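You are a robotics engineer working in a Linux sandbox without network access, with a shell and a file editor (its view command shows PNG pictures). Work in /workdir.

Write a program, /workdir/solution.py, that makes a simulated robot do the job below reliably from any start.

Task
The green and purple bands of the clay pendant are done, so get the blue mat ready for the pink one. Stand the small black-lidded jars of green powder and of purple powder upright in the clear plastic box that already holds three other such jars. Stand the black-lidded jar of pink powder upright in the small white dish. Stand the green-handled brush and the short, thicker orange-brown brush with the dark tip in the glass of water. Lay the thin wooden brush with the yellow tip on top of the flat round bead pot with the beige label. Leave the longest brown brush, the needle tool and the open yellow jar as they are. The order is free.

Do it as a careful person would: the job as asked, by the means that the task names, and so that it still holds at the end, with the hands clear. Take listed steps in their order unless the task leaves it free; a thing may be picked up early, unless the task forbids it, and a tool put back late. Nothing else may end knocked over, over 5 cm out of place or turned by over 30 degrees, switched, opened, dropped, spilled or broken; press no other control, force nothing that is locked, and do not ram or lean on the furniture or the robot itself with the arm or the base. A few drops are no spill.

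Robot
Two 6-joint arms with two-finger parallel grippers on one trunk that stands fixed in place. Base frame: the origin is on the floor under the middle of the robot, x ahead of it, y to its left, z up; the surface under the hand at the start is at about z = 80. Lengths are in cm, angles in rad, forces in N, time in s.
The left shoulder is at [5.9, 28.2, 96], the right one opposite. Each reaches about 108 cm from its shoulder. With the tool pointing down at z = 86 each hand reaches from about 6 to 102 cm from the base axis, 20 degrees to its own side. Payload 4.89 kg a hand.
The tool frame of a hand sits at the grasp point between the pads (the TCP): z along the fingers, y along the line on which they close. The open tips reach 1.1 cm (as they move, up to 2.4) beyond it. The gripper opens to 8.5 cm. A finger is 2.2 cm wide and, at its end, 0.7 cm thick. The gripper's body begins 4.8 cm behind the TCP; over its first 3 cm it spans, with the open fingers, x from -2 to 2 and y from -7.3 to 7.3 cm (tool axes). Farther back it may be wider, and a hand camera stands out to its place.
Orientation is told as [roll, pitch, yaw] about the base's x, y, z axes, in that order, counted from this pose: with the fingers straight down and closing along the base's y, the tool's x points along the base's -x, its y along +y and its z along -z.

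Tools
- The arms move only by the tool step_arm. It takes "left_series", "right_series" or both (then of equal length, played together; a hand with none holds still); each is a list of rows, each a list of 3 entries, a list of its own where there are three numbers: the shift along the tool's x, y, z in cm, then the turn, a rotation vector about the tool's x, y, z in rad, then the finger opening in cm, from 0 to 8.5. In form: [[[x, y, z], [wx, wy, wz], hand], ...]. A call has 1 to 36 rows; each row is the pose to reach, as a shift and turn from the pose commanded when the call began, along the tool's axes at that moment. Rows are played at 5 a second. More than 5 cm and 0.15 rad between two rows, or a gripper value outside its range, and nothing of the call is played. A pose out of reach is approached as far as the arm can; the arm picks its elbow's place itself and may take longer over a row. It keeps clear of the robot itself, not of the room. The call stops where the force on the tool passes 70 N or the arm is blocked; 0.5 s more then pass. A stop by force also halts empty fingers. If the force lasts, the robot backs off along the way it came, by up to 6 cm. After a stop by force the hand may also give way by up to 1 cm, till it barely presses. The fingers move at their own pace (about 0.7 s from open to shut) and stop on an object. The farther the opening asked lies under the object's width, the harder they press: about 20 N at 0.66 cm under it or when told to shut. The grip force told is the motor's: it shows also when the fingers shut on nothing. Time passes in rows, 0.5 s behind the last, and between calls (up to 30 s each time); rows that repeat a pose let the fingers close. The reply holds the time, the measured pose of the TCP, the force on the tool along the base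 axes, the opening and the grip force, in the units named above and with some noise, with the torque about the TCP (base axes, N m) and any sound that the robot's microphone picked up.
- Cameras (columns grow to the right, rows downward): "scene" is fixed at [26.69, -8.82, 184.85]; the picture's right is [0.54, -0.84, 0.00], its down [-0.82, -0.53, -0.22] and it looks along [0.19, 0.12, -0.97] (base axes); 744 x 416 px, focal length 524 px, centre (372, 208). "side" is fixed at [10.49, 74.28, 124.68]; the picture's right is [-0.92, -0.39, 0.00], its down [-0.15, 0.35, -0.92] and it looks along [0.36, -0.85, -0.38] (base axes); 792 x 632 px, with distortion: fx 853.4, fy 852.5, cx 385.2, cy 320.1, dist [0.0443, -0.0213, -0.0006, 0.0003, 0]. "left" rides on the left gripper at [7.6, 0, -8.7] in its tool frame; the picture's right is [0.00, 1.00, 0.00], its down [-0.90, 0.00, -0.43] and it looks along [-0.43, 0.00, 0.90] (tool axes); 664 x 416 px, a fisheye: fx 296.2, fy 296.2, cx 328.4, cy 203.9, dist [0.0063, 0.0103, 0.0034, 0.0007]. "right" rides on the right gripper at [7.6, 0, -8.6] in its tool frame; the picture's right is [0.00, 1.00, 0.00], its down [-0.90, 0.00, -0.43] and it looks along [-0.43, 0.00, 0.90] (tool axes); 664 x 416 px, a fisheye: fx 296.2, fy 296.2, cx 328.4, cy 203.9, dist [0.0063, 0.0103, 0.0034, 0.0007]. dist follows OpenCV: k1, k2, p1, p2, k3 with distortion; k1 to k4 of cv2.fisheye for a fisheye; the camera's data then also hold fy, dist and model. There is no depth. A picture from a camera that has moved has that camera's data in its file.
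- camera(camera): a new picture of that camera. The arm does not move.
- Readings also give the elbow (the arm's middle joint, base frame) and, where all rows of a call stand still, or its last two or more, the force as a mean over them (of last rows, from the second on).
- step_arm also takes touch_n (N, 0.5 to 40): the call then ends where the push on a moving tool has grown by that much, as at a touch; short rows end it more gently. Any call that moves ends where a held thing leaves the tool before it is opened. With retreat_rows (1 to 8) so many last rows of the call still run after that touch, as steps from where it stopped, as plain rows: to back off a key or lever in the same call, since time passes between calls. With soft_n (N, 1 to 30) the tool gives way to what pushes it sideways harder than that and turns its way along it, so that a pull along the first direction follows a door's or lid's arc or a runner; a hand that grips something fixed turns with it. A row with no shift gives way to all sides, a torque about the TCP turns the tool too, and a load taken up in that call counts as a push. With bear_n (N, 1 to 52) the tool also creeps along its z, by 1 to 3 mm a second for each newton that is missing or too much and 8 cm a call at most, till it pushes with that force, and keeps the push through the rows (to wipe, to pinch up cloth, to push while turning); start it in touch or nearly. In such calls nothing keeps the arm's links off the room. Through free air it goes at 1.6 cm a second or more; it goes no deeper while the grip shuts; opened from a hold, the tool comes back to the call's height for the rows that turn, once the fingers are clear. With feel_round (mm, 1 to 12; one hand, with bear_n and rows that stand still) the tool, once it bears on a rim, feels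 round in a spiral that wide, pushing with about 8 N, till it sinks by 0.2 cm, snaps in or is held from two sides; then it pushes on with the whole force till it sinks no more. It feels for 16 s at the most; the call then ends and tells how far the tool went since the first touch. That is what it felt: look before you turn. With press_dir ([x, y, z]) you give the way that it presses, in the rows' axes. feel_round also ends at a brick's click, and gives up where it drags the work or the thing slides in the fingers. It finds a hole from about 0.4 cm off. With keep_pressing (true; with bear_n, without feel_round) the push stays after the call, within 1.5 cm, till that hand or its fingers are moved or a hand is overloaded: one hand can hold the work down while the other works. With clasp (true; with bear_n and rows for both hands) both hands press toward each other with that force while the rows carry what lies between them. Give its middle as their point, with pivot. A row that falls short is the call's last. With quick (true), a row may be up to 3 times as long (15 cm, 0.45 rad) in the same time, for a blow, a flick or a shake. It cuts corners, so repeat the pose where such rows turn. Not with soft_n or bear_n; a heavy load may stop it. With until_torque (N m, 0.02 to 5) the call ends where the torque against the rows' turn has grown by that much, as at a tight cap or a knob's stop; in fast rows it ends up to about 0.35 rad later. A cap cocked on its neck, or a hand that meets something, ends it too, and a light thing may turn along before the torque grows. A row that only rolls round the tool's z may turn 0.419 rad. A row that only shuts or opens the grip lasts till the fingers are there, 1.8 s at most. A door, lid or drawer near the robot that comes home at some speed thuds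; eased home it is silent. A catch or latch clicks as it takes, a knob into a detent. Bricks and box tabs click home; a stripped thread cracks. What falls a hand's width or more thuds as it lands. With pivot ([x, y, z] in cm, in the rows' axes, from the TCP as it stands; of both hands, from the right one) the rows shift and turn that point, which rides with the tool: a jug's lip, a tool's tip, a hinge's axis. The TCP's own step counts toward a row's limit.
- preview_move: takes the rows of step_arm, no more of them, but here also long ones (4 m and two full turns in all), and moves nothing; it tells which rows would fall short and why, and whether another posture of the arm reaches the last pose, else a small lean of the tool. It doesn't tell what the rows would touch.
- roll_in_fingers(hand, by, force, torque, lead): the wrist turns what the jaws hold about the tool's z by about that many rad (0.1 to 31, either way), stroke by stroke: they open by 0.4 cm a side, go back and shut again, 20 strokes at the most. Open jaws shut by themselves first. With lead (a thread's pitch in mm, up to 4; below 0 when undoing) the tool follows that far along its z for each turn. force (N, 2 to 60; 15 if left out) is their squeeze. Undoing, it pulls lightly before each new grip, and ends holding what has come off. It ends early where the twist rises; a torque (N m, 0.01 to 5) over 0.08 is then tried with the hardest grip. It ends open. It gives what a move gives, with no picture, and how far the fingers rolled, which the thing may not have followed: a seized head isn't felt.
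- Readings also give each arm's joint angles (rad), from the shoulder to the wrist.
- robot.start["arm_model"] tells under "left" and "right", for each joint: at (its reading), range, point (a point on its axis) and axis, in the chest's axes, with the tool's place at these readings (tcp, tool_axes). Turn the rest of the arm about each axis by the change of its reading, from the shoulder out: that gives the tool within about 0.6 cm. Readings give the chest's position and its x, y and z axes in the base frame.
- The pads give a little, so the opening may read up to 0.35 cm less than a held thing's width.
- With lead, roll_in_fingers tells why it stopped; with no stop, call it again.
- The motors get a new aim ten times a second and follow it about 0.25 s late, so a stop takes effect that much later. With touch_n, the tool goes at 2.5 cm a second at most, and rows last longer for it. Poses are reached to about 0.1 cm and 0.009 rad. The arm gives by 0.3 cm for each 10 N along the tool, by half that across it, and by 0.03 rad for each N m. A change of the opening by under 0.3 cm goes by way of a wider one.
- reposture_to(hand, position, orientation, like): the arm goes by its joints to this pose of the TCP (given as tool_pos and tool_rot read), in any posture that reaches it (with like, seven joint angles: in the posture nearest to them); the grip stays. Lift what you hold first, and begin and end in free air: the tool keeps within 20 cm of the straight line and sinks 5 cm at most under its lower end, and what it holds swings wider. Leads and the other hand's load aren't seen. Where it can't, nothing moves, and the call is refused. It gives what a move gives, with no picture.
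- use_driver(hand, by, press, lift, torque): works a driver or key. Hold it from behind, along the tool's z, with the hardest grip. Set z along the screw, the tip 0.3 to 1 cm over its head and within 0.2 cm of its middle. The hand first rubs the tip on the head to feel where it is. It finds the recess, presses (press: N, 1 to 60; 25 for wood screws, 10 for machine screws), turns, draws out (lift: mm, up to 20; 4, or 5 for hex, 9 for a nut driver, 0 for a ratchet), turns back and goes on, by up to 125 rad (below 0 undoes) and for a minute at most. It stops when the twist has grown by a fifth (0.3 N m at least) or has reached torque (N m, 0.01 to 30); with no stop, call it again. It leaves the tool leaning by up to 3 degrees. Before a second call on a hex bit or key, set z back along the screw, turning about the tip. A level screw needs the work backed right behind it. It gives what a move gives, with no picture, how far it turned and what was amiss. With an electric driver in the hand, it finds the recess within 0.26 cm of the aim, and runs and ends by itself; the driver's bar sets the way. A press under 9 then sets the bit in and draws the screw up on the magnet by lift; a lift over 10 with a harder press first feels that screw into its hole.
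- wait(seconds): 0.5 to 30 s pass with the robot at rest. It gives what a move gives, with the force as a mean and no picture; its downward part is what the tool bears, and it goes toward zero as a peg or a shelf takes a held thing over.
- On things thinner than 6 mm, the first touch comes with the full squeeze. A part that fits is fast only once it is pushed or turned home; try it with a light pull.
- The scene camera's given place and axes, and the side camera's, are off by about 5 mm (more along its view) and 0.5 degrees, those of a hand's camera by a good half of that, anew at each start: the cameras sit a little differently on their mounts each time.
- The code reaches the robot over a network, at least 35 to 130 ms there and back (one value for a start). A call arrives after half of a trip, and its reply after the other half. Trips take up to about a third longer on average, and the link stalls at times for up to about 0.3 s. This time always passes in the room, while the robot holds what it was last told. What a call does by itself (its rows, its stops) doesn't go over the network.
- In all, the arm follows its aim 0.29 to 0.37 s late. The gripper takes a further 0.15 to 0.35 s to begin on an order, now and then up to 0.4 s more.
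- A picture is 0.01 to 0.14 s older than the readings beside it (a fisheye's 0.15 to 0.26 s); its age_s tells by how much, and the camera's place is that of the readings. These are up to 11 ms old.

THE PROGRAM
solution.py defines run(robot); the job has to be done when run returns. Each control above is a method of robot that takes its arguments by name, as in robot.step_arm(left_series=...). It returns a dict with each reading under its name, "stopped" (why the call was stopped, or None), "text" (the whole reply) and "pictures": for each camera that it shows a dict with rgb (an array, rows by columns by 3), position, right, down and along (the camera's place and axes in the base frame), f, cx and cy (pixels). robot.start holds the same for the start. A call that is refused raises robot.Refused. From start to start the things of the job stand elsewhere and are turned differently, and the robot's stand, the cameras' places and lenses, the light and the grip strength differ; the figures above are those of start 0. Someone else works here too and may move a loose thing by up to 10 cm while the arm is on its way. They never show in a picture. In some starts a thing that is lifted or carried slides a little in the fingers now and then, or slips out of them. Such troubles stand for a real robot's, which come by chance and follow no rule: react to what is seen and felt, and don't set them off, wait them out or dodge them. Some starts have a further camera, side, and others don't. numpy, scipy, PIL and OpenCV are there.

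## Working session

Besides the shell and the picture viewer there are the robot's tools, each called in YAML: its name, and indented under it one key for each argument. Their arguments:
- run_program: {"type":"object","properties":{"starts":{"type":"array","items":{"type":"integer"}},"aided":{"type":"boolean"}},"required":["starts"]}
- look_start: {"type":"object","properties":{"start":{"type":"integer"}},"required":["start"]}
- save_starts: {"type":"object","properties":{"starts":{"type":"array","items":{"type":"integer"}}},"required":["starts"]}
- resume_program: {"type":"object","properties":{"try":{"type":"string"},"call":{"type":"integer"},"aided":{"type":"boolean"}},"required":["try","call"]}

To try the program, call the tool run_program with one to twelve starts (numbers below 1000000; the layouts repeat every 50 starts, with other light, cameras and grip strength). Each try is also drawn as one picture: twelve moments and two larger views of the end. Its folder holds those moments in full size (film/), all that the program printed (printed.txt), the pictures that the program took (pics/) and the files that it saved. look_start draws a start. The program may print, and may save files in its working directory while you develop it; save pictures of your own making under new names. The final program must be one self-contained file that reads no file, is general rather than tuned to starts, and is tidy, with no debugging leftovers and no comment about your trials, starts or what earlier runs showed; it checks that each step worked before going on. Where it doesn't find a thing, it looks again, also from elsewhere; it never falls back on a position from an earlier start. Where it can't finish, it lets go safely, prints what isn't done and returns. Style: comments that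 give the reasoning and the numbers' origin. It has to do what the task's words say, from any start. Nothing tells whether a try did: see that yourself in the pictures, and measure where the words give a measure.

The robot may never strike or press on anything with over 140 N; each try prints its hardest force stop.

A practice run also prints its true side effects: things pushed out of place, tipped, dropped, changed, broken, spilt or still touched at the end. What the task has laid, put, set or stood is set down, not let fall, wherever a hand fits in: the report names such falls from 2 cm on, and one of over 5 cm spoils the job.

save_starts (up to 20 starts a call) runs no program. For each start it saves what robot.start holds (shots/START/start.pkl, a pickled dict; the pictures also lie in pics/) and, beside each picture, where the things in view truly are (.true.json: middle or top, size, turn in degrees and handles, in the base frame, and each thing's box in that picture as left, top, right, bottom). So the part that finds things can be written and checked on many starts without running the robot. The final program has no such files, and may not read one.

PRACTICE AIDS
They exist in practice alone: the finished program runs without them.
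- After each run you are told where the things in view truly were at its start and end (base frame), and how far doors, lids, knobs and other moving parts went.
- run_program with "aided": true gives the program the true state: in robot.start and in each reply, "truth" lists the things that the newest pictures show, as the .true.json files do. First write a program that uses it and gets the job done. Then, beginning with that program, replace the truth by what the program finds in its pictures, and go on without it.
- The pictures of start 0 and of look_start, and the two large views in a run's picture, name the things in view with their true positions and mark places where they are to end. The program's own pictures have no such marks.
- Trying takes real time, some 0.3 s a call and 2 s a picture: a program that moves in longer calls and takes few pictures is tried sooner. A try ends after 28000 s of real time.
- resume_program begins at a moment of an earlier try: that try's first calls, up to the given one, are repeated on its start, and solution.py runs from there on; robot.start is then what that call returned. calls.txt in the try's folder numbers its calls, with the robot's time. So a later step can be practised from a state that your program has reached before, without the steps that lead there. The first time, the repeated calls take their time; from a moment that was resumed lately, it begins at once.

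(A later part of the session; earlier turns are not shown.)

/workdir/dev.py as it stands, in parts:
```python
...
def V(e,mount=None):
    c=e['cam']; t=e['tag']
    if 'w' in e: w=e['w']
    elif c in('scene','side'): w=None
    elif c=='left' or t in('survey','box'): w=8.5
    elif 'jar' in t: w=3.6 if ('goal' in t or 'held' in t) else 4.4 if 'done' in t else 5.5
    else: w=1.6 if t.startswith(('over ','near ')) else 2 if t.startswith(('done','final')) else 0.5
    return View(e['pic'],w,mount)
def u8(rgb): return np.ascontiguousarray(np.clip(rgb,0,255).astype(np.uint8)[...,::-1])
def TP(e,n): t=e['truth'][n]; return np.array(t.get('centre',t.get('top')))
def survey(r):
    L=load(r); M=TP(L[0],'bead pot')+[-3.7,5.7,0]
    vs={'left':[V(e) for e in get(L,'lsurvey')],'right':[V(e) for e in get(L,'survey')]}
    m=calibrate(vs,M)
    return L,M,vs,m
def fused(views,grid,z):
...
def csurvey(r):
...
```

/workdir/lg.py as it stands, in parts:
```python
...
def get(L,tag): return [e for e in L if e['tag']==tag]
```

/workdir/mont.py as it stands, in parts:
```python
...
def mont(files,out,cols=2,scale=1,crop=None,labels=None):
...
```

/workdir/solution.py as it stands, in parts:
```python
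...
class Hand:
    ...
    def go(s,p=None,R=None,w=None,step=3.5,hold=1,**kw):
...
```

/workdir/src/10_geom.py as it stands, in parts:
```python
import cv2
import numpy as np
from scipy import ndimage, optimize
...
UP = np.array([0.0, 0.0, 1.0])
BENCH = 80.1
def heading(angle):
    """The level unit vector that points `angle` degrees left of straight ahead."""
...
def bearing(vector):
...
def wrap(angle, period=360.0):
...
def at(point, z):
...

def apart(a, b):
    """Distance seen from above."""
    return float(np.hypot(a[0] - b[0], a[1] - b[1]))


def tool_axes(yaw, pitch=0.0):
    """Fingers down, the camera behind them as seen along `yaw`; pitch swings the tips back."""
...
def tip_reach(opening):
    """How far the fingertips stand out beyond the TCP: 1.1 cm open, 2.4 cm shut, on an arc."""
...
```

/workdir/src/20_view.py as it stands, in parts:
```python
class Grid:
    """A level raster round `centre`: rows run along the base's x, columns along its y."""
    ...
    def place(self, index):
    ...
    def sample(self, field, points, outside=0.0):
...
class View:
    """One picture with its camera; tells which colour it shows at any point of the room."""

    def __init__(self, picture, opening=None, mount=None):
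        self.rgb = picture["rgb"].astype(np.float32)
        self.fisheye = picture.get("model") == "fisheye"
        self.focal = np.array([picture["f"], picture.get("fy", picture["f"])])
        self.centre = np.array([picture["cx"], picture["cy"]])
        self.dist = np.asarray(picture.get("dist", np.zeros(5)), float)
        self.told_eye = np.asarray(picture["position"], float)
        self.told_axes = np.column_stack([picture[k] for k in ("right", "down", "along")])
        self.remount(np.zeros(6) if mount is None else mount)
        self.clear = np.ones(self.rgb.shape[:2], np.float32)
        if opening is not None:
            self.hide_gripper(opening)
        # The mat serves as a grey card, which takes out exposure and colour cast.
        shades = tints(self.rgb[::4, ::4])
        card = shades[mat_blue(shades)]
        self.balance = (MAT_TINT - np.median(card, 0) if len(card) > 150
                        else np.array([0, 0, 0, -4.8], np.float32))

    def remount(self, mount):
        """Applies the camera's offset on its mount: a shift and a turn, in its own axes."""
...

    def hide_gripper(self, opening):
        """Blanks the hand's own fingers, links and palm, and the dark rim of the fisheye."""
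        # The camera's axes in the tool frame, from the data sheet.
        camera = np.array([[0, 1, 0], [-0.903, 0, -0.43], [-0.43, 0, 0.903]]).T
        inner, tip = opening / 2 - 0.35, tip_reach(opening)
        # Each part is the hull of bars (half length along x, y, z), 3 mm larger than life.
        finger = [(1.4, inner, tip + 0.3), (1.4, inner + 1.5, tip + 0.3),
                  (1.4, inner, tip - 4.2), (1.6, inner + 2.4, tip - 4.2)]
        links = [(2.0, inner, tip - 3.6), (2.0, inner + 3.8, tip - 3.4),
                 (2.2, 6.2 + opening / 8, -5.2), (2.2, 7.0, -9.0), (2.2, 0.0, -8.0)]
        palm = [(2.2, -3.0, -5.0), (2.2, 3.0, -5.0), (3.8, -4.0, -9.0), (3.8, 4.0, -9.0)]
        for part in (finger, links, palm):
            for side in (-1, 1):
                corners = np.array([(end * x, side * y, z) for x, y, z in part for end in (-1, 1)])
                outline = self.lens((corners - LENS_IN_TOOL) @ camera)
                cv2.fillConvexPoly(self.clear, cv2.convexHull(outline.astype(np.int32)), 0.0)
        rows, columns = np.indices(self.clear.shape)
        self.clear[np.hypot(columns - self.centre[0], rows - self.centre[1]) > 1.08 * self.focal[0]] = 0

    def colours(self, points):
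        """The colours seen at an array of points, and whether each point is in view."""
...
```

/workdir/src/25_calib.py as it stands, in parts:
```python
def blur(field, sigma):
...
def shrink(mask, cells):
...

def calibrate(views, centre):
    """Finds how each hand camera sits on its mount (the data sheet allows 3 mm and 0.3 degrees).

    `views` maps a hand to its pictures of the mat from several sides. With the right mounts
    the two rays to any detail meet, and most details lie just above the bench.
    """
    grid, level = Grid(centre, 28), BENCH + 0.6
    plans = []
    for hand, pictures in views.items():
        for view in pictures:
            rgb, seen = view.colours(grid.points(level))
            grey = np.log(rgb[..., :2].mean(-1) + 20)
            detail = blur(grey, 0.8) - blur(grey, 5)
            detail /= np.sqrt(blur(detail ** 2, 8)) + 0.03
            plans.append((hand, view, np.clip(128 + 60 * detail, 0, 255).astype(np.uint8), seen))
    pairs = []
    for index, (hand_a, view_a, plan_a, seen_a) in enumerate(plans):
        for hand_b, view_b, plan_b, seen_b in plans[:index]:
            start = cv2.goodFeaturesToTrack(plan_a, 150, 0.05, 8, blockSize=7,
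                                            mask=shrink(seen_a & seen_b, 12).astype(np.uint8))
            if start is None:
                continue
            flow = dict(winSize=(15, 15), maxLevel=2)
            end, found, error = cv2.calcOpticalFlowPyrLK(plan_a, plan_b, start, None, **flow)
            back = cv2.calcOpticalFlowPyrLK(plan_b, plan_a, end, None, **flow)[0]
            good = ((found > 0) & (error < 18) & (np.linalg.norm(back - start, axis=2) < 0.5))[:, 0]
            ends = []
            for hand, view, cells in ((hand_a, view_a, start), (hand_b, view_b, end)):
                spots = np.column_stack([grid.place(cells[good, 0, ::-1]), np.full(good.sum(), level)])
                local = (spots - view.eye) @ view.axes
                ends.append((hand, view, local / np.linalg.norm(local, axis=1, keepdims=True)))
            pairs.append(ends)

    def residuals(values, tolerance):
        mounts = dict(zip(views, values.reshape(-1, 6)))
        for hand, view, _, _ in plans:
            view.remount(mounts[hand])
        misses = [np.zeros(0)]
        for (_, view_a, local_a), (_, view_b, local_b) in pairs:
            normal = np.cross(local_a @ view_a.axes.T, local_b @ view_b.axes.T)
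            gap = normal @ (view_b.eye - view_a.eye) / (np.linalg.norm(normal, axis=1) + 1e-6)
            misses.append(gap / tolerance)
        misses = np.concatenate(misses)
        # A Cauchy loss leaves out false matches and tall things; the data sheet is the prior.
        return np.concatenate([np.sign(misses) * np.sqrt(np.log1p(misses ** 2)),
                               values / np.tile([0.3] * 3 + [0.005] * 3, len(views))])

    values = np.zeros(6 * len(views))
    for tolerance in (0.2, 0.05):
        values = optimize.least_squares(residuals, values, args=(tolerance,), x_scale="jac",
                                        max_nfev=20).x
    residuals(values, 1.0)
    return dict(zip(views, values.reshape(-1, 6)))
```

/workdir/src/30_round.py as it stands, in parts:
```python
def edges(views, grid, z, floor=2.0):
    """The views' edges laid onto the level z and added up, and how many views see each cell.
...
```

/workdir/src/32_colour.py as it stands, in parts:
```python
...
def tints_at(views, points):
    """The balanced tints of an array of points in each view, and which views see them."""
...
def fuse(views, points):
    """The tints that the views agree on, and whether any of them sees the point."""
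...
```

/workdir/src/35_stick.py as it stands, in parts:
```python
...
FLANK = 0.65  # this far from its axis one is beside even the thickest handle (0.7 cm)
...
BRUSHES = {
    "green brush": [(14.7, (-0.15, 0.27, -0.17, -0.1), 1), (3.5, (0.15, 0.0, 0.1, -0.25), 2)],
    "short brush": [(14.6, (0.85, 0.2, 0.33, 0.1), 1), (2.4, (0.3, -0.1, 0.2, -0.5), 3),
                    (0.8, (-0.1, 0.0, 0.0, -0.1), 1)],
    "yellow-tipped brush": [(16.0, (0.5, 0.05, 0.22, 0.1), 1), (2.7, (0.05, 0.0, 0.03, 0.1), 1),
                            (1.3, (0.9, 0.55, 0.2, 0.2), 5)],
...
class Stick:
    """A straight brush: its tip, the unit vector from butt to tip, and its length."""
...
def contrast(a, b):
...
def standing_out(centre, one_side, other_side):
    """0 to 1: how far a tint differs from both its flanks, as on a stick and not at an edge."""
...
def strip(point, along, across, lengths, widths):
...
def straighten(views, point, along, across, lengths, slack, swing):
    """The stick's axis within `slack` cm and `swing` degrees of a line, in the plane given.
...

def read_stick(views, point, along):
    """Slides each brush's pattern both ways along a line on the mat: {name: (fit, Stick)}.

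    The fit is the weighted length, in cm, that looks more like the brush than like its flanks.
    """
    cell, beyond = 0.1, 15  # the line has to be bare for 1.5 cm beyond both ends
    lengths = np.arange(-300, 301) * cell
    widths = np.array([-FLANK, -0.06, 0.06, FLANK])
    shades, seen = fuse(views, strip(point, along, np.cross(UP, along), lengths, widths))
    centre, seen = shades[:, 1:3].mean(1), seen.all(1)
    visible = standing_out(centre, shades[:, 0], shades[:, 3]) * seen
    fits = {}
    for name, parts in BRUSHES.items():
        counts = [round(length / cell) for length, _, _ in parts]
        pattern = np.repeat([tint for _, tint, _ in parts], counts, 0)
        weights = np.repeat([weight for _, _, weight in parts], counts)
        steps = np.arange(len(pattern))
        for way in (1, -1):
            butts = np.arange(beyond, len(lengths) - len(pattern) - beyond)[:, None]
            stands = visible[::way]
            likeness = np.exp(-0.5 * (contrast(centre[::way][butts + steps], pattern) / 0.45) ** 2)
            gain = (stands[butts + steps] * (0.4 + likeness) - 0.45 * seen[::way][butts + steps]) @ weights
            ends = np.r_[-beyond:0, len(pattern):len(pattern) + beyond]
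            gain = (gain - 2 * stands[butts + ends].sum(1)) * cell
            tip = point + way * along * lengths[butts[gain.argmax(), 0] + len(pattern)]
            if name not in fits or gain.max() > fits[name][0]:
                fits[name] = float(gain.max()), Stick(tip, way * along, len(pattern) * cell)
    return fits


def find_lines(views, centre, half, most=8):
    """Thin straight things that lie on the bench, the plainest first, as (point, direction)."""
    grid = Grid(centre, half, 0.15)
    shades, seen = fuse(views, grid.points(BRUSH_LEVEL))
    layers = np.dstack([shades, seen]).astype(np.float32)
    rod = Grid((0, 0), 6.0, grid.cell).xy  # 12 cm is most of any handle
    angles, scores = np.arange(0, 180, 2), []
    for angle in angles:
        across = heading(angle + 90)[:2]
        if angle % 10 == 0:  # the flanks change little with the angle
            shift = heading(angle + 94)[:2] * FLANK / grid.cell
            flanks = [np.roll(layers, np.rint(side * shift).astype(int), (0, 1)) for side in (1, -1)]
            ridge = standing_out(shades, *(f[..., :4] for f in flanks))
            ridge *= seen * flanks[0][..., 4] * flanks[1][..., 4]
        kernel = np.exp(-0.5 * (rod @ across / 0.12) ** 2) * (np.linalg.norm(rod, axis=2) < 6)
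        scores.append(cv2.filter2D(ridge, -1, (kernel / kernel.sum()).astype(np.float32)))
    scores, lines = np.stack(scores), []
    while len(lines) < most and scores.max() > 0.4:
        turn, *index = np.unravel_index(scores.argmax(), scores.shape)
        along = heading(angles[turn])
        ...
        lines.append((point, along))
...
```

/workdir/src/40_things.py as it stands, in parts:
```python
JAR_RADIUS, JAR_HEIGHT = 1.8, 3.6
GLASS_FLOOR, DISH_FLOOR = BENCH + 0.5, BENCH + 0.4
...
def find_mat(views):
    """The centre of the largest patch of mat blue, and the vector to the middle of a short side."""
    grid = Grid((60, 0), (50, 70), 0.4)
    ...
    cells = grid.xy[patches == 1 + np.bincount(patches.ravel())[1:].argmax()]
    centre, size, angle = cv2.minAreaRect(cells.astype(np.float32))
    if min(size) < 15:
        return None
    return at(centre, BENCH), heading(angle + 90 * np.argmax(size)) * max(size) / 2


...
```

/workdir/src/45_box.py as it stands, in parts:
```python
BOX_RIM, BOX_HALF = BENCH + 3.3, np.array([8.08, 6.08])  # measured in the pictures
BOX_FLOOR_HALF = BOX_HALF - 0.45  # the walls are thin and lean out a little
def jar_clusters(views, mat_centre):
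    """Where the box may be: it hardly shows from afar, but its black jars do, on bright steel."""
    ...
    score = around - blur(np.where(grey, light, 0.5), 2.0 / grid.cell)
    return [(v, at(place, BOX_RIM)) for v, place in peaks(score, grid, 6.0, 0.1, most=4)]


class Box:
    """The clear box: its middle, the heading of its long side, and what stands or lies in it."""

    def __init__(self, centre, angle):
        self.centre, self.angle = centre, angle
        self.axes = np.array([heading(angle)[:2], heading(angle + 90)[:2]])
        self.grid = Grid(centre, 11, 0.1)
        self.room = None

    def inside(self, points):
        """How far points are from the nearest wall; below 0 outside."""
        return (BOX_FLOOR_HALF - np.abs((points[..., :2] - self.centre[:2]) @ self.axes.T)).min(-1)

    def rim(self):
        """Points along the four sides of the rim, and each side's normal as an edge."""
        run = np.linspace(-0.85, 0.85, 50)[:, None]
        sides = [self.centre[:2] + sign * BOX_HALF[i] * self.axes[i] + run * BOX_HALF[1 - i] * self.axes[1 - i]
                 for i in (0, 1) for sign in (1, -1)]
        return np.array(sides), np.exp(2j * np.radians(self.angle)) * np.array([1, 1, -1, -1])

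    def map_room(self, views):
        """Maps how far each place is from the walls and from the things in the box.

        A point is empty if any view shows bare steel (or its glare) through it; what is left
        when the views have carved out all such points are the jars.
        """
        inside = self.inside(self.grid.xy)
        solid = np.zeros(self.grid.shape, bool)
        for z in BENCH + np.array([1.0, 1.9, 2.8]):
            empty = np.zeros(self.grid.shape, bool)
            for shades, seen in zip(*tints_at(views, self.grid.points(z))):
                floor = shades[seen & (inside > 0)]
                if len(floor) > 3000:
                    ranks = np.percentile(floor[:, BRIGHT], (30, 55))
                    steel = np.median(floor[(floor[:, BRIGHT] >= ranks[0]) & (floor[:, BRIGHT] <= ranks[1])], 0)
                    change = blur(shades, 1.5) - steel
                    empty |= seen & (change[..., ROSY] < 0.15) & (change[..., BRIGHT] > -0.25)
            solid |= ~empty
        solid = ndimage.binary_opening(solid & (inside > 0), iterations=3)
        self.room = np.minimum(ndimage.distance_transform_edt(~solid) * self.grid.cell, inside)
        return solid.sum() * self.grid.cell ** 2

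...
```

```bash
cd /workdir && python - <<'E'
p='/workdir/src/25_calib.py'; s=open(p).read()
a=s.index('def calibrate')
s=s[:a]+'''def calibrate(views, centre):
    """Finds how a hand camera sits on its mount (the data sheet allows 3 mm and 0.3 degrees).

    With the right mount, the rays from two pictures of the mat to the same detail meet.
    """
    grid, level = Grid(centre, 28), BENCH + 0.6
    plans = []
    for view in views:
        rgb, seen = view.colours(grid.points(level))
        grey = np.log(rgb[..., :2].mean(-1) + 20)
        detail = blur(grey, 0.8) - blur(grey, 5)
        detail /= np.sqrt(blur(detail ** 2, 8)) + 0.03
        plans.append((view, np.clip(128 + 60 * detail, 0, 255).astype(np.uint8), seen))
    pairs = []
    for (view_a, plan_a, seen_a), (view_b, plan_b, seen_b) in itertools.combinations(plans, 2):
        start = cv2.goodFeaturesToTrack(plan_a, 150, 0.05, 8, blockSize=7,
                                        mask=shrink(seen_a & seen_b, 12).astype(np.uint8))
        if start is None:
            continue
        flow = dict(winSize=(15, 15), maxLevel=2)
        end, found, error = cv2.calcOpticalFlowPyrLK(plan_a, plan_b, start, None, **flow)
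        back = cv2.calcOpticalFlowPyrLK(plan_b, plan_a, end, None, **flow)[0]
        good = ((found > 0) & (error < 18) & (np.linalg.norm(back - start, axis=2) < 0.5))[:, 0]
        pair = []
        for view, cells in ((view_a, start), (view_b, end)):
            spots = np.column_stack([grid.place(cells[good, 0, ::-1]), np.full(good.sum(), level)])
            pair.append((view, unit((spots - view.eye) @ view.axes)))
        pairs.append(pair)

    def residuals(mount, tolerance):
        for view in views:
            view.remount(mount)
        misses = [np.zeros(0)]
        for (view_a, rays_a), (view_b, rays_b) in pairs:
            normals = unit(np.cross(rays_a @ view_a.axes.T, rays_b @ view_b.axes.T))
            misses.append(normals @ (view_b.eye - view_a.eye) / tolerance)
        misses = np.concatenate(misses)
        # A Cauchy loss leaves out false matches; the data sheet is the prior.
        return np.concatenate([np.sign(misses) * np.sqrt(np.log1p(misses ** 2)),
                               mount / np.repeat([0.3, 0.005], 3)])

    mount = np.zeros(6)
    for tolerance in (0.2, 0.05):
        mount = optimize.least_squares(residuals, mount, args=(tolerance,), x_scale="jac",
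                                       max_nfev=20).x
    for view in views:
        view.remount(mount)
    return mount
'''
open(p,'w').write(s)

p='/workdir/src/10_geom.py'; s=open(p).read()
s=s.replace("import cv2\n","import itertools\n\nimport cv2\n")
s=s.replace('''def apart(a, b):''','''def unit(vectors):
    return vectors / np.maximum(np.linalg.norm(vectors, axis=-1, keepdims=True), 1e-9)


def apart(a, b):''')
open(p,'w').write(s)

p='/workdir/src/20_view.py'; s=open(p).read()
s=s.replace("def __init__(self, picture, opening=None, mount=None):","def __init__(self, picture, opening=None, mount=None, with_jar=False):")
s=s.replace("self.hide_gripper(opening)","self.hide_gripper(opening, with_jar)")
s=s.replace('''def hide_gripper(self, opening):
        """Blanks the hand's own fingers, links and palm, and the dark rim of the fisheye."""''','''def hide_gripper(self, opening, with_jar):
        """Blanks the hand's own fingers, links and palm, a jar in it, and the fisheye's rim."""''')
s=s.replace("        for part in (finger, links, palm):\n","""        jar = [(x, y, z) for x, y in ((2.1, 0), (1.9, 1.1), (1.1, 1.9)) for z in (0.6, 4.9)]
        for part in [finger, links, palm] + [jar] * with_jar:
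""")
s=s.replace("((2.1, 0), (1.9, 1.1), (1.1, 1.9))","((2.1, 0), (1.9, 1.1), (1.1, 1.9), (0, 0))")
open(p,'w').write(s)

p='/workdir/src/40_things.py'; s=open(p).read()
s=s.replace('''    """The centre of the largest patch of mat blue, and the vector to the middle of a short side."""''','''    """The four corners of the largest patch of mat blue, or None."""''')
s=s.replace('''    centre, size, angle = cv2.minAreaRect(cells.astype(np.float32))
    if min(size) < 15:
        return None
    return at(centre, BENCH), heading(angle + 90 * np.argmax(size)) * max(size) / 2
''','''    outline = cv2.minAreaRect(cells.astype(np.float32))
    if min(outline[1]) < 15:  # the mat measures 27 by 43 cm
        return None
    return np.array([at(corner, BENCH) for corner in cv2.boxPoints(outline)])
''')
open(p,'w').write(s)

p='/workdir/src/35_stick.py'; s=open(p).read()
a=s.index('def read_stick'); b=s.index('def find_lines')
s=s[:a]+'''def read_stick(views, point, along):
    """Which brush lies along a level line, and where: (name, fit, Stick).

    Each pattern slides both ways along the line. It gains where the line stands out from its
    flanks in the pattern's tint, and loses where the line is bare, or goes on beyond its ends.
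    The fit is the gain as a share of the most that the visible part could give.
    """
    cell, beyond = 0.1, 15
    lengths = np.arange(-300, 301) * cell
    widths = np.array([-FLANK, -0.06, 0.06, FLANK])
    shades, seen = fuse(views, strip(point, along, np.cross(UP, along), lengths, widths))
    centre, seen = shades[:, 1:3].mean(1), seen.all(1)
    stands = standing_out(centre, shades[:, 0], shades[:, 3]) * seen
    readings = []
    for (name, parts), way in itertools.product(BRUSHES.items(), (1, -1)):
        counts = [round(length / cell) for length, _, _ in parts]
        pattern = np.repeat([tint for _, tint, _ in parts], counts, 0)
        weights = np.repeat([weight for _, _, weight in parts], counts)
        size = len(pattern)
        butts = np.arange(beyond, len(lengths) - size - beyond)[:, None]
        body, ends = butts + np.arange(size), butts + np.r_[-beyond:0, size:size + beyond]
        likeness = np.exp(-0.5 * (contrast(centre[::way][body], pattern) / 0.45) ** 2)
        gain = (stands[::way][body] * (0.4 + likeness) - 0.45 * seen[::way][body]) @ weights
        gain -= 2 * stands[::way][ends].sum(1)
        best = gain.argmax()
        most = max(seen[::way][body[best]] @ weights, 0.6 * weights.sum())
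        tip = point + way * along * lengths[butts[best, 0] + size]
        readings.append((gain[best], name, gain[best] / most, Stick(tip, way * along, size * cell)))
    return max(readings, key=lambda reading: reading[0])[1:]


'''+s[b:]
s+='''

def find_brushes(views, centre, half):
    """The brushes that lie on the bench, by name. Real ones fit by 0.7, other lines by under 0.5."""
    readings = [read_stick(views, *line) for line in find_lines(views, centre, half)]
    return {name: stick for name, fit, stick in sorted(readings, key=lambda reading: reading[1])
            if fit > 0.52}


def find_brush_again(views, name, stick):
    """The brush if it lies within about 1 cm and 8 degrees of where it is thought to be."""
    lengths = np.arange(-7.5, 7.5, 0.2)
    _, point, along = straighten(views, stick.centre, stick.along, np.cross(UP, stick.along),
                                 lengths, 1.0, 8)
    found, fit, again = read_stick(views, point, along)
    same = found == name and fit > 0.4 and again.along @ stick.along > 0
    return again if same and apart(again.tip, stick.tip) < 3 else None


def find_standing(views, glass, name):
    """The brush where it leans in the glass, or None.

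    Such a brush runs from a point of the glass's floor through a point inside its rim. Pairs
    of those points are tried all round, and the best are varied in ever smaller steps.
    """
    length, handle = sum(part[0] for part in BRUSHES[name]), np.array(BRUSHES[name][0][1])
    floor = at(glass, GLASS_FLOOR + 0.2)

    def lines(ends):
        tips = floor + np.insert(ends[:, 0], 2, 0, 1)
        return tips, unit(glass + np.insert(ends[:, 1], 2, 0, 1) - tips)

    def fits(ends):
        tips, upward = lines(ends)
        points = tips[:, None] + upward[:, None] * np.arange(9.0, length - 0.5, 0.5)[:, None]
        scores = []
        for view in views:
            aside = FLANK * unit(np.cross(points - view.eye, upward[:, None]))
            (shades,), (seen,) = tints_at([view], np.concatenate([points, points - aside, points + aside], 1))
            centre, one_side, other_side = np.split(shades, 3, 1)
            seen = np.all(np.split(seen, 3, 1), 0)
            likeness = np.exp(-0.5 * (contrast(centre[..., :3], handle[:3]) / 0.55) ** 2)
            evidence = standing_out(centre, one_side, other_side) * likeness
            scores.append(np.where(seen, evidence, 0.15).mean(1))
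        # A stick that lies on the mat lines up in one view only, so the views are multiplied.
        return np.prod(scores, 0) ** (1 / len(views))

    ends = np.array([[-radius * heading(lean + skew)[:2], 2.9 * heading(lean)[:2]]
                     for lean in range(0, 360, 5) for skew in range(-60, 61, 10)
                     for radius in (1.3, 1.9, 2.4)])
    random = np.random.default_rng(0)
    for spread in (0.3, 0.2, 0.1, 0.05):
        best = ends[np.argsort(-fits(ends))[:30]]
        ends = np.concatenate([best, best.repeat(40, 0) + random.normal(0, spread, (1200, 2, 2))])
        ends *= 3.1 / np.maximum(np.linalg.norm(ends, axis=2, keepdims=True), 3.1)
    scores = fits(ends)
    tips, upward = lines(ends[[scores.argmax()]])
    stick = Stick(tips[0], -upward[0], length)
    stick.score = scores.max()
    return stick if scores.max() > 0.3 else None
'''
open(p,'w').write(s)

p='/workdir/src/45_box.py'; s=open(p).read()
s=s.replace("return [(v, at(place, BOX_RIM)) for v, place in peaks","return [at(place, BOX_RIM) for _, place in peaks")
s=s[:s.index('class Box')]+'''class Box:
    """The clear box: its middle, the heading of its long side, and the room that is left in it."""

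    LEVELS = BENCH + np.array([1.0, 1.9, 2.8])  # where the jars in it are looked for

    def __init__(self, centre, angle, views):
        self.centre, self.angle = centre, angle
        self.grid = Grid(centre, 11)
        # A point is empty if any view shows bare steel through it. What is left when the
        # views have carved out all such points are the jars.
        self.solid = ~np.any([self.steel(view)[0] for view in views], 0) & (self.inside(self.grid.xy) > 0)
        taken = ndimage.binary_opening(self.solid.any(0), iterations=3)
        self.filled = taken.sum() * self.grid.cell ** 2
        self.room = np.minimum(signed_distance(taken) * self.grid.cell, self.inside(self.grid.xy))

    def inside(self, points):
        """How far points are from the nearest wall; below 0 outside."""
        axes = np.array([heading(self.angle)[:2], heading(self.angle + 90)[:2]])
        return (BOX_FLOOR_HALF - np.abs((points[..., :2] - self.centre[:2]) @ axes.T)).min(-1)

    def steel(self, view):
        """Where a view shows the steel under the box (or its glare), and where it shows anything."""
        (shades,), (seen,) = tints_at([view], np.stack([self.grid.points(z) for z in self.LEVELS]))
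        floor = shades[seen & (self.inside(self.grid.xy) > 0)]
        if len(floor) < 9000:  # 30 square cm a level, or the jars could pass for the floor
            return np.zeros_like(seen), np.zeros_like(seen)
        order = np.argsort(floor[:, BRIGHT])
        plain = np.median(floor[order[int(0.3 * len(order)):int(0.55 * len(order))]], 0)
        change = np.stack([blur(level, 1.5) for level in shades]) - plain
        silver = (change[..., WARM] < -0.1) & (change[..., BRIGHT] < 0)
        return seen & ~silver & (change[..., ROSY] < 0.15) & (change[..., BRIGHT] > -0.25), seen

    def unmoved(self, view):
        """Whether the jars in the box still hide the steel where they did."""
        steel, seen = self.steel(view)
        return (steel & self.solid).sum() <= 0.35 * (seen & self.solid).sum() + 300

    def free_spot(self, another_to_come):
        """The place and the hand's yaw that leave the most room round the jar and the fingers."""
        places = Grid(self.centre, 9, 0.3).xy.reshape(-1, 2)
        places = places[self.grid.sample(self.room, places, -1) > JAR_RADIUS]
        if not len(places):
            return None
        yaws = wrap(self.angle + np.arange(0, 180, 15), 180)
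        # The outer faces of the fingers, at the height of the rim, when they have let go.
        fingers = places[:, None, None] + np.array(
            [[(x * heading(yaw) + y * heading(yaw + 90))[:2] for x in (-1.1, 0, 1.1) for y in (-3.2, 3.2)]
             for yaw in yaws])
        margin = np.minimum(self.grid.sample(self.room, places)[:, None] - JAR_RADIUS,
                            self.grid.sample(self.room, fingers, -3).min(-1))
        turn = margin.argmax(1)
        margin, fingers = margin.max(1), fingers[np.arange(len(places)), turn]
        value = margin
        if another_to_come:
            gaps = np.minimum(np.linalg.norm(places[:, None] - places, axis=2) - 2 * JAR_RADIUS,
                              np.linalg.norm(places[:, None, None] - fingers, axis=3).min(2) - JAR_RADIUS)
            value = np.minimum(margin, np.minimum(gaps, margin).max(1)) + 0.1 * margin
        best = value.argmax()
        self.margin = margin[best], value[best]
        return (places[best], yaws[turn[best]]) if margin[best] > -0.3 else None

    def bar(self, place):
        """Marks a place at which something unseen was felt."""
        self.room = np.minimum(self.room, np.linalg.norm(self.grid.xy - place[:2], axis=2) - 0.5)


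def signed_distance(mask):
    return ndimage.distance_transform_edt(~mask) - ndimage.distance_transform_edt(mask)


def find_box(views, near):
    """The box with the rim's rectangle round a place and with jars in it, or None."""
    grid = Grid(near, 19)
    field, count = edges(views, grid, BOX_RIM)
    field /= np.maximum(count, 2)
    run = np.linspace(-0.85, 0.85, 25)[:, None]  # the corners are rounded

    def search(middles, angles, smoothing):
        best = (-np.inf, None, None)
        for angle in angles:
            halves = BOX_HALF[:, None] * [heading(angle)[:2], heading(angle + 90)[:2]]
            facing = blur((field * np.exp(-2j * np.radians(angle))).real, smoothing)
            sides = np.array([sign * grid.sample(facing, middles[:, None] + end * halves[i]
                                                 + run * halves[1 - i]).mean(1)
                              for i, sign in ((0, 1), (1, -1)) for end in (1, -1)])
            score = (sides.mean(0) + sides.min(0)) / 2  # all four sides have to show
            if score.max() > best[0]:
                best = score.max(), middles[score.argmax()], angle
        return best

    _, centre, angle = search(Grid(near, 6.5, 0.3).xy.reshape(-1, 2), np.arange(0, 180, 3), 2.0)
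    score, centre, angle = search(Grid(centre, 0.5, 0.05).xy.reshape(-1, 2),
                                  angle + np.arange(-3, 3.1, 0.5), 0.5)
    box = Box(at(centre, BOX_RIM), angle, views)
    box.score = score
    # The rim scores about 0.38, and three jars cover about 40 square cm.
    return box if score > 0.18 and 20 < box.filled < 110 else None
'''
open(p,'w').write(s)

p='/workdir/dev.py'; s=open(p).read()
s=s.replace("return View(e['pic'],w,mount)","return View(e['pic'],w,mount,w==3.6)")
s=s.replace("m=calibrate(vs,M)","m={h:calibrate(vs[h],M) for h in vs}")
open(p,'w').write(s)
E
rm -f v/a.png; cat > /tmp/t.py <<'E'
import sys; sys.path.insert(0,'/workdir')
from dev import *
ims=[]
for r in ['005_start0','005_start1','005_start3','005_start7']:
    L,M,vs,m=csurvey(r)
    B=get(L,'box'); c=TP(B[0],'clear pigment box')
    sc=V(get(L,'scene')[0])
    near=jar_clusters([sc]+vs['right'],M)[0]
    views=[V(e,m['right']) for e in B]
    t=time.time(); b=find_box(views,near); print(b.centre-c,b.angle,b.score,b.filled,time.time()-t)
    im=u8(fused(views,b.grid,82.0)); im[b.room<=0]=im[b.room<=0]//2+np.array([0,0,100],np.uint8)
    for more in (True,False):
        t=time.time(); p,yaw=b.free_spot(more); print(p-c[:2],yaw,b.margin,time.time()-t)
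        ix=lambda q:tuple(np.rint((q[:2]-b.grid.origin)/0.1).astype(int)[::-1].tolist())
        cv2.circle(im,ix(p),18,(0,160,0),1)
        for s in (-1,1): cv2.line(im,ix(p+(1.1*heading(yaw)+s*3.2*heading(yaw+90))[:2]),ix(p+(-1.1*heading(yaw)+s*3.2*heading(yaw+90))[:2]),(255,0,0),1)
        b.room=np.minimum(b.room,np.linalg.norm(b.grid.xy-p,axis=2)-1.8)
    for tag in ('over goal green mica jar','near goal green mica jar','over goal purple mica jar','near goal purple mica jar'):
        v=V(get(L,tag)[0],m['right']); out=[]
        for d in ((0,0),(1,0),(0,1),(-2,0),(0,-2),(2,2),(4,0)):
            v.remount(m['right']); v.eye=v.eye+[*d,0]; st,se=b.steel(v); out.append(((st&b.solid).sum()/max((se&b.solid).sum(),1)))
        print(tag,np.array(out),(se&b.solid).sum())
    ims.append(im[::-1,::-1].copy())
mont(ims,'v/a.png',4,1.8)
E
python /tmp/t.py
```

```text
[ 0.05 -0.02  3.3 ] 64.0 0.37227762 42.52000000000001 3.920534610748291
[ 3.35 -0.32] -11.0 (np.float32(0.64172894), np.float64(0.6792286932468414)) 0.08760523796081543
[3.95 3.88] 64.0 (np.float32(0.6150558), np.float32(0.6150558)) 0.007416248321533203
over goal green mica jar [0.02 0.14 0.11 0.3  0.29 0.47 0.69] 10532
near goal green mica jar [0.02 0.19 0.12 0.3  0.27 0.49 0.66] 10136
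over goal purple mica jar [0.13 0.29 0.31 0.25 0.42 0.65 0.72] 10532
near goal purple mica jar [0.22 0.33 0.39 0.27 0.54 0.66 0.7 ] 10154
[0.06 0.11 3.3 ] 64.5 0.38285524 41.040000000000006 4.020648956298828
[ 3.06 -0.19] -10.5 (np.float32(0.60416317), np.float64(0.66457948833704)) 0.07239937782287598
[3.66 4.01] 49.5 (np.float32(0.6426408), np.float32(0.6426408)) 0.005493640899658203
over goal green mica jar [0.02 0.13 0.12 0.32 0.31 0.49 0.67] 10230
near goal green mica jar [0.03 0.19 0.14 0.33 0.3  0.51 0.63] 9435
over goal purple mica jar [0.13 0.27 0.32 0.24 0.48 0.66 0.7 ] 10230
near goal purple mica jar [0.21 0.3  0.39 0.27 0.56 0.65 0.68] 9872
[ 0.14 -0.01  3.3 ] 65.5 0.36273944 42.190000000000005 4.0018346309661865
[ 3.14 -0.61] -9.5 (np.float32(0.63310504), np.float64(0.6964155435562134)) 0.08579254150390625
[3.44 3.89] 50.5 (np.float32(0.821924), np.float32(0.821924)) 0.007536411285400391
over goal green mica jar [0.02 0.12 0.12 0.3  0.28 0.47 0.67] 10675
near goal green mica jar [0.02 0.18 0.13 0.31 0.26 0.5  0.62] 9492
over goal purple mica jar [0.16 0.28 0.33 0.25 0.43 0.65 0.7 ] 10675
near goal purple mica jar [0.24 0.32 0.4  0.29 0.53 0.63 0.66] 10021
[ 0.09 -0.01  3.3 ] 64.5 0.40251738 39.970000000000006 3.145392417907715
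[ 3.09 -0.31] -10.5 (np.float32(0.70000005), np.float64(0.7126406948678894)) 0.08838987350463867
[3.69 3.89] 49.5 (np.float32(0.6426408), np.float32(0.6426408)) 0.007548809051513672
over goal green mica jar [0.01 0.12 0.12 0.29 0.29 0.48 0.69] 10086
near goal green mica jar [0.04 0.19 0.15 0.32 0.31 0.52 0.64] 9158
over goal purple mica jar [0.14 0.28 0.35 0.25 0.47 0.68 0.71] 10086
near goal purple mica jar [0.22 0.32 0.4  0.28 0.55 0.66 0.69] 9635
```

View /workdir/v/a.png

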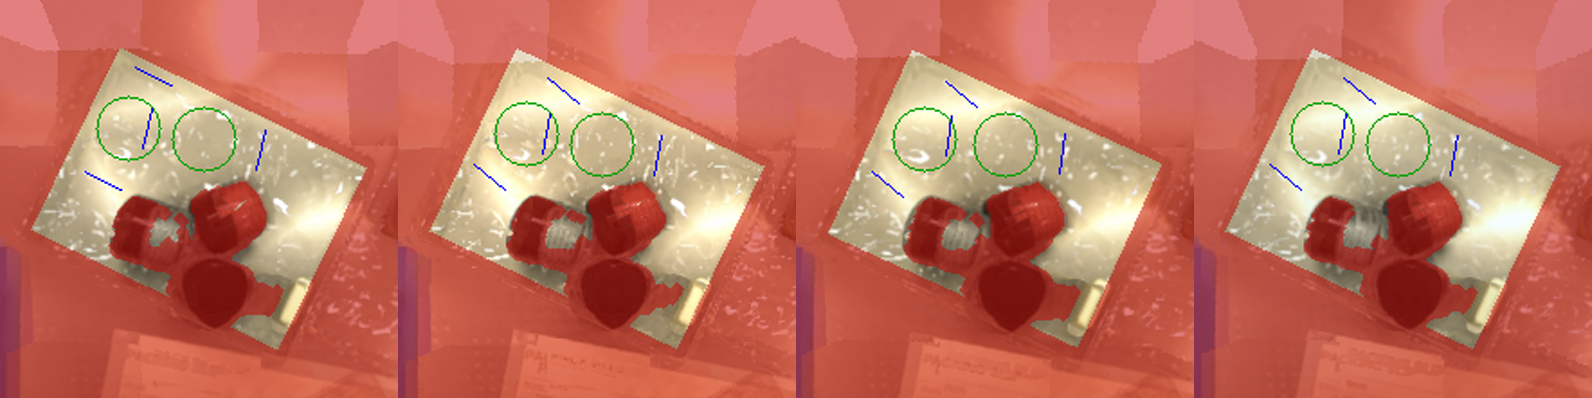

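```bash
cd /workdir && python - <<'E'
p='/workdir/src/45_box.py'; s=open(p).read()
a=s.index('        # A point is empty if any view'); b=s.index('    def free_spot')
s=s[:a]+'''        # A point is empty if any view shows bare steel through it. What is left when the
        # views have carved out all such points are the jars.
        steel, black, seen = np.moveaxis([self.sort_out(view) for view in views], 0, 1)
        inside = self.inside(self.grid.xy)
        self.lids = (black | ~seen).all(0) & seen.any(0) & (inside > 0)
        taken = ndimage.binary_opening(~steel.any(0).all(0) & (inside > 0), iterations=3)
        taken = signed_distance(signed_distance(taken) < 12) < -12  # fills gaps of up to 2.4 cm
        self.filled = taken.sum() * self.grid.cell ** 2
        self.room = np.minimum(signed_distance(taken) * self.grid.cell, inside)

    def inside(self, points):
        """How far points are from the nearest wall; below 0 outside."""
        axes = np.array([heading(self.angle)[:2], heading(self.angle + 90)[:2]])
        return (BOX_FLOOR_HALF - np.abs((points[..., :2] - self.centre[:2]) @ axes.T)).min(-1)

    def sort_out(self, view):
        """Where a view shows the steel under the box (or its glare), black, and anything at all."""
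        (shades,), (seen,) = tints_at([view], np.stack([self.grid.points(z) for z in self.LEVELS]))
        floor = shades[seen & (self.inside(self.grid.xy) > 0)]
        if len(floor) < 18000:  # with under a third of the floor, the jars could pass for it
            return np.zeros((3, *seen.shape), bool)
        order = np.argsort(floor[:, BRIGHT])
        plain = np.median(floor[order[int(0.35 * len(order)):int(0.6 * len(order))]], 0)
        change = np.stack([blur(level, 1.5) for level in shades]) - plain
        silver = (change[..., WARM] < -0.1) & (change[..., BRIGHT] < 0)
        steel = ~silver & (change[..., ROSY] < 0.15) & (change[..., BRIGHT] > -0.25)
        return np.array([steel & seen, (change[..., BRIGHT] < -0.7) & seen, seen])

    def unmoved(self, view):
        """Whether the black lids in the box still hide the steel where they did."""
        steel, _, seen = self.sort_out(view)
        return (steel & self.lids).sum() <= 0.15 * (seen & self.lids).sum()

'''+s[b:]
open(p,'w').write(s)
E
sed -i 's/st,se=b.steel(v); out.append(((st&b.solid).sum()\/max((se&b.solid).sum(),1)))/st,_,se=b.sort_out(v); out.append(((st\&b.lids).sum()\/max((se\&b.lids).sum(),1)))/; s/(se&b.solid).sum())$/(se\&b.lids).sum())/' /tmp/t.py; python /tmp/t.py | head -14
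cat > src/50_hand.py <<'E'
class Trouble(Exception):
    """A step did not go as planned; the reason is the message."""


class Hand:
    """Moves one gripper between poses that are given as position, yaw and pitch."""

    def __init__(self, robot, side):
        self.robot, self.side = robot, side
        self.mount = np.zeros(6)
        self.opening = 8.5
        self.load = None  # the name of the thing between the fingers
        self.read(robot.start)

    def read(self, reply):
        self.position = np.array(reply[self.side + "_tool_pos"])
        self.axes = Rotation.from_euler("xyz", reply[self.side + "_tool_rot"]).as_matrix() @ TOOL_DOWN
        self.width = reply[self.side + "_width"]
        self.yaw = wrap(bearing(self.axes[:, 1]) - 90)
        self.pitch = np.degrees(np.arctan2(-self.axes[:, 2] @ heading(self.yaw), -self.axes[2, 2]))

    def row(self, pose):
        """Rows count from the measured pose, so each move also corrects the last one's error."""
        turn = Rotation.from_matrix(self.axes.T @ tool_axes(*pose[3:])).as_rotvec()
        return [((pose[:3] - self.position) @ self.axes).tolist(), turn.tolist(), self.opening]

    def play(self, rows, **options):
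        """Plays rows and tells whether a touch ended them."""
        reply = self.robot.step_arm(**{self.side + "_series": rows}, **options)
        self.read(reply)
        stopped = reply["stopped"] or ""
        if self.load and ("left the tool" in stopped or not holds(self.load, self.width)):
            self.load = None
            raise Trouble("it slipped out of the fingers")
        if stopped and "as much as was asked" not in stopped:
            raise Trouble(stopped)
        return bool(stopped)

    def move(self, position=None, yaw=None, pitch=None, opening=None, pace=3.5, touch=None):
        """Goes straight to a pose at up to `pace` cm a row; tells whether it met `touch` N."""
        start = np.r_[self.position, self.yaw, self.pitch]
        goal = np.r_[self.position if position is None else position,
                     self.yaw if yaw is None else yaw, self.pitch if pitch is None else pitch]
        self.opening = self.opening if opening is None else opening
        way = goal - start
        # Rows may differ by 0.15 rad (8.6 degrees); easing makes the middle ones 1.3 times as long.
        count = int(1 + 1.3 * max(np.linalg.norm(way[:3]) / pace, np.linalg.norm(way[3:]) / 7.8))
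        if count > 28:
            return any(self.move(pose[:3], *pose[3:], pace=pace, touch=touch)
                       for pose in (start + way / 2, goal))
        shares = np.minimum(np.arange(1, count + 2) / count, 1)
        shares -= 0.3 * np.sin(2 * np.pi * shares) / (2 * np.pi)
        touched = self.play([self.row(start + share * way) for share in shares],
                            **({"touch_n": touch} if touch else {}))
        miss = goal - np.r_[self.position, self.yaw, self.pitch]
        if not touched and (np.linalg.norm(miss[:3]) > 1.2 or np.abs(miss[3:]).max() > 4):
            raise Trouble("the arm did not get there")
        return touched

    def rise(self, z):
        if self.position[2] < z - 0.3:
            self.move(at(self.position, z))

    def grip(self, opening, sink=0.0):
        self.opening = opening
        self.play([[[0, 0, sink], [0, 0, 0], opening]] * 4)

    def release(self, opening):
        self.load = None
        self.grip(opening)

    def reaches(self, position, yaw, pitch):
        pose = np.r_[position, yaw, pitch]
        reply = self.robot.preview_move(**{self.side + "_series": [self.row(pose)]})
        return reply

    def look(self):
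        picture = self.robot.camera(camera=self.side)["pictures"][self.side]
        return View(picture, self.width, self.mount, self.load in POWDERS)


def holds(name, width):
    """Whether an opening fits the thing: jars read 3.6 cm, brushes 0.4 to 0.6, nothing 0.02."""
    return 3.1 < width < 4.2 if name in POWDERS else 0.15 < width < 1.0


def outline(position, yaw, pitch, opening):
    """Spheres (x, y, z, radius) that cover the gripper, after the data sheet."""
    tip, side = tip_reach(opening), opening / 2
    spheres = np.array([(x, end * y, z, radius) for end in (-1, 1) for x, y, z, radius in (
        (-0.7, side + 0.4, tip - 0.5, 0.5), (0.7, side + 0.4, tip - 0.5, 0.5),  # fingertips
        (0, side + 1.0, tip - 2.5, 1.2), (0, side + 2.4, tip - 5.0, 1.8),  # fingers and links
        (0, 5.0, -6.5, 2.3), (0, 0, -8.5, 4.0), (0, 0, -15.0, 5.5),  # body and wrist
        (7.6, 0, -10.5, 3.2))])  # camera
    return np.column_stack([position + spheres[:, :3] @ tool_axes(yaw, pitch).T, spheres[:, 3]])


def clearance(spheres, posts):
    """The least gap between spheres and upright cylinders (x, y, top, radius)."""
    if not len(posts):
        return np.inf
    beside = np.linalg.norm(spheres[:, None, :2] - posts[:, :2], axis=2) - posts[:, 3]
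    above = spheres[:, None, 2] - posts[:, 2]
    gaps = np.hypot(np.maximum(beside, 0), np.maximum(above, 0)) + np.minimum(np.maximum(beside, above), 0)
    return (gaps - spheres[:, 3:]).min()
E
cat > /workdir/solution.py <<'E'
import numpy as np
from scipy.spatial.transform import Rotation
D=np.diag([-1.,1,-1])
def run(robot):
    p=np.array(robot.start['right_tool_pos']); R=Rotation.from_euler('xyz',robot.start['right_tool_rot']).as_matrix()@D
    for q,y,pi in [((42,-7,92),0,66),((35,-12,92),0,66),((35,-12,92),-40,66),((35,-12,92),40,66),((35,-12,92),-110,66),((45,7,84),170,0),((45,7,84),-160,0),((130,0,84),0,0)]:
        G=Rotation.from_euler('yz',[pi,y],degrees=True).as_matrix()@D
        r=robot.preview_move(right_series=[[((np.array(q)-p)@R).tolist(),Rotation.from_matrix(R.T@G).as_rotvec().tolist(),0]])
        print(q,y,{k:v for k,v in r.items() if k in('stopped','text')},[k for k in r if k not in('stopped','text')][:4])
E
```

```text
[ 0.05 -0.02  3.3 ] 64.0 0.37227762 48.41000000000001 2.6203181743621826
[ 3.05 -0.32] -11.0 (np.float32(0.65153027), np.float64(0.7077937122099782)) 0.03927898406982422
[3.65 3.88] 49.0 (np.float32(0.6426408), np.float32(0.6426408)) 0.005585432052612305
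over goal green mica jar [0.   0.1  0.01 0.13 0.23 0.42 0.74] 4129
near goal green mica jar [0.   0.11 0.02 0.12 0.23 0.46 0.72] 3890
over goal purple mica jar [0.   0.13 0.15 0.07 0.37 0.77 0.75] 4129
near goal purple mica jar [0.   0.13 0.25 0.06 0.52 0.8  0.74] 4129
[0.06 0.11 3.3 ] 64.5 0.38285524 48.55000000000001 2.5486435890197754
[ 3.06 -0.19] -10.5 (np.float32(0.6186774), np.float64(0.6805451177060604)) 0.04013371467590332
[3.66 4.01] 49.5 (np.float32(0.6426408), np.float32(0.6426408)) 0.005724668502807617
over goal green mica jar [0.   0.09 0.01 0.13 0.24 0.43 0.73] 3999
near goal green mica jar [0.   0.11 0.02 0.12 0.26 0.47 0.7 ] 3513
over goal purple mica jar [0.   0.1  0.19 0.06 0.42 0.76 0.74] 3999
near goal purple mica jar [0.01 0.11 0.26 0.05 0.53 0.77 0.72] 3999
```

run_program:
  starts: [0]
  aided: true

```text
start 0: the program ran to its end; ended at 1 s after 8 calls; force stops 0; side effects: none; picture: runs/006_start0/film.png
truly, at the start (base frame, cm): green mica jar middle [60.0, -8.0, 81.8], turned 35.0 degrees; clear pigment box top [68.9, -25.6, 80.1], turned -116.0 degrees; purple mica jar middle [55.3, 24.9, 81.8], turned 92.0 degrees; pink mica jar middle [60.5, 18.1, 81.8], turned 28.0 degrees; mixing dish top [47.1, 25.3, 80.5], turned 11.0 degrees; thin paint brush middle [47.4, 6.7, 80.4], turned -69.0 degrees; water cup top [44.5, -6.9, 80.6], turned -90.0 degrees; round paint brush middle [41.2, 6.5, 80.4], turned 92.0 degrees; bead pot middle [57.2, 1.6, 80.7], turned 67.0 degrees; short paint brush middle [44.2, 4.5, 80.4], turned -79.0 degrees; gold mica jar lid middle [63.8, -26.5, 83.0], turned -13.0 degrees; silver mica jar lid middle [67.3, -22.1, 81.9], turned 163.0 degrees; silver mica jar middle [66.9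, -23.3, 81.9], turned 163.0 degrees; purple mica jar lid middle [55.3, 24.9, 83.0], turned 92.0 degrees; copper mica jar lid middle [67.7, -26.5, 81.9], turned -155.0 degrees; gold mica jar middle [63.8, -26.5, 81.8], turned -13.0 degrees
truly, at the end (base frame, cm): green mica jar middle [60.0, -8.0, 81.8], turned 35.0 degrees; clear pigment box top [68.9, -25.6, 80.1], turned -116.0 degrees; purple mica jar middle [55.3, 24.9, 81.8], turned 92.0 degrees; pink mica jar middle [60.5, 18.1, 81.8], turned 28.0 degrees; mixing dish top [47.1, 25.3, 80.5], turned 11.0 degrees; thin paint brush middle [47.4, 6.7, 80.4], turned -69.0 degrees; water cup top [44.5, -6.9, 80.6], turned -90.0 degrees; round paint brush middle [41.2, 6.5, 80.4], turned 92.0 degrees; bead pot middle [57.2, 1.6, 80.7], turned 67.0 degrees; short paint brush middle [44.2, 4.5, 80.4], turned -79.0 degrees; gold mica jar lid middle [63.8, -26.5, 83.0], turned -13.0 degrees; silver mica jar lid middle [67.3, -22.1, 81.9], turned 163.0 degrees; silver mica jar middle [66.9, -23.3, 81.9], turned 163.0 degrees; purple mica jar lid middle [55.3, 24.9, 83.0], turned 92.0 degrees; copper mica jar lid middle [67.7, -26.5, 81.9], turned -155.0 degrees; gold mica jar middle [63.8, -26.5, 81.8], turned -13.0 degrees
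(42, -7, 92) 0 {'stopped': None, 'text': 'every row is in reach'} ['every row is in reach', 'truth', 'pictures']
(35, -12, 92) 0 {'stopped': None, 'text': 'every row is in reach'} ['every row is in reach', 'truth', 'pictures']
(35, -12, 92) -40 {'stopped': None, 'text': 'every row is in reach'} ['every row is in reach', 'truth', 'pictures']
(35, -12, 92) 40 {'stopped': None, 'text': 'every row is in reach'} ['every row is in reach', 'truth', 'pictures']
(35, -12, 92) -110 {'stopped': None, 'text': "right hand would fall short: row 1 (row 1: the arm would meet the robot's body; short by 2.2 cm and 0.157 rad; another posture of the arm reaches the last pose)"} ['right hand would fall short', 'truth', 'pictures']
(45, 7, 84) 170 {'stopped': None, 'text': 'every row is in reach'} ['every row is in reach', 'truth', 'pictures']
(45, 7, 84) -160 {'stopped': None, 'text': 'right hand would fall short: row 1 (row 1: joint 6 at its end (1 is at the shoulder); short by 5.1 cm and 0.349 rad; another posture of the arm reaches the last pose)'} ['right hand would fall short', 'truth', 'pictures']
(130, 0, 84) 0 {'stopped': None, 'text': 'right hand would fall short: row 1 (row 1: joint 3 at its end (1 is at the shoulder); short by 46.2 cm and 0.0 rad; no clear posture reaches the last pose from here)'} ['right hand would fall short', 'truth', 'pictures']
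```

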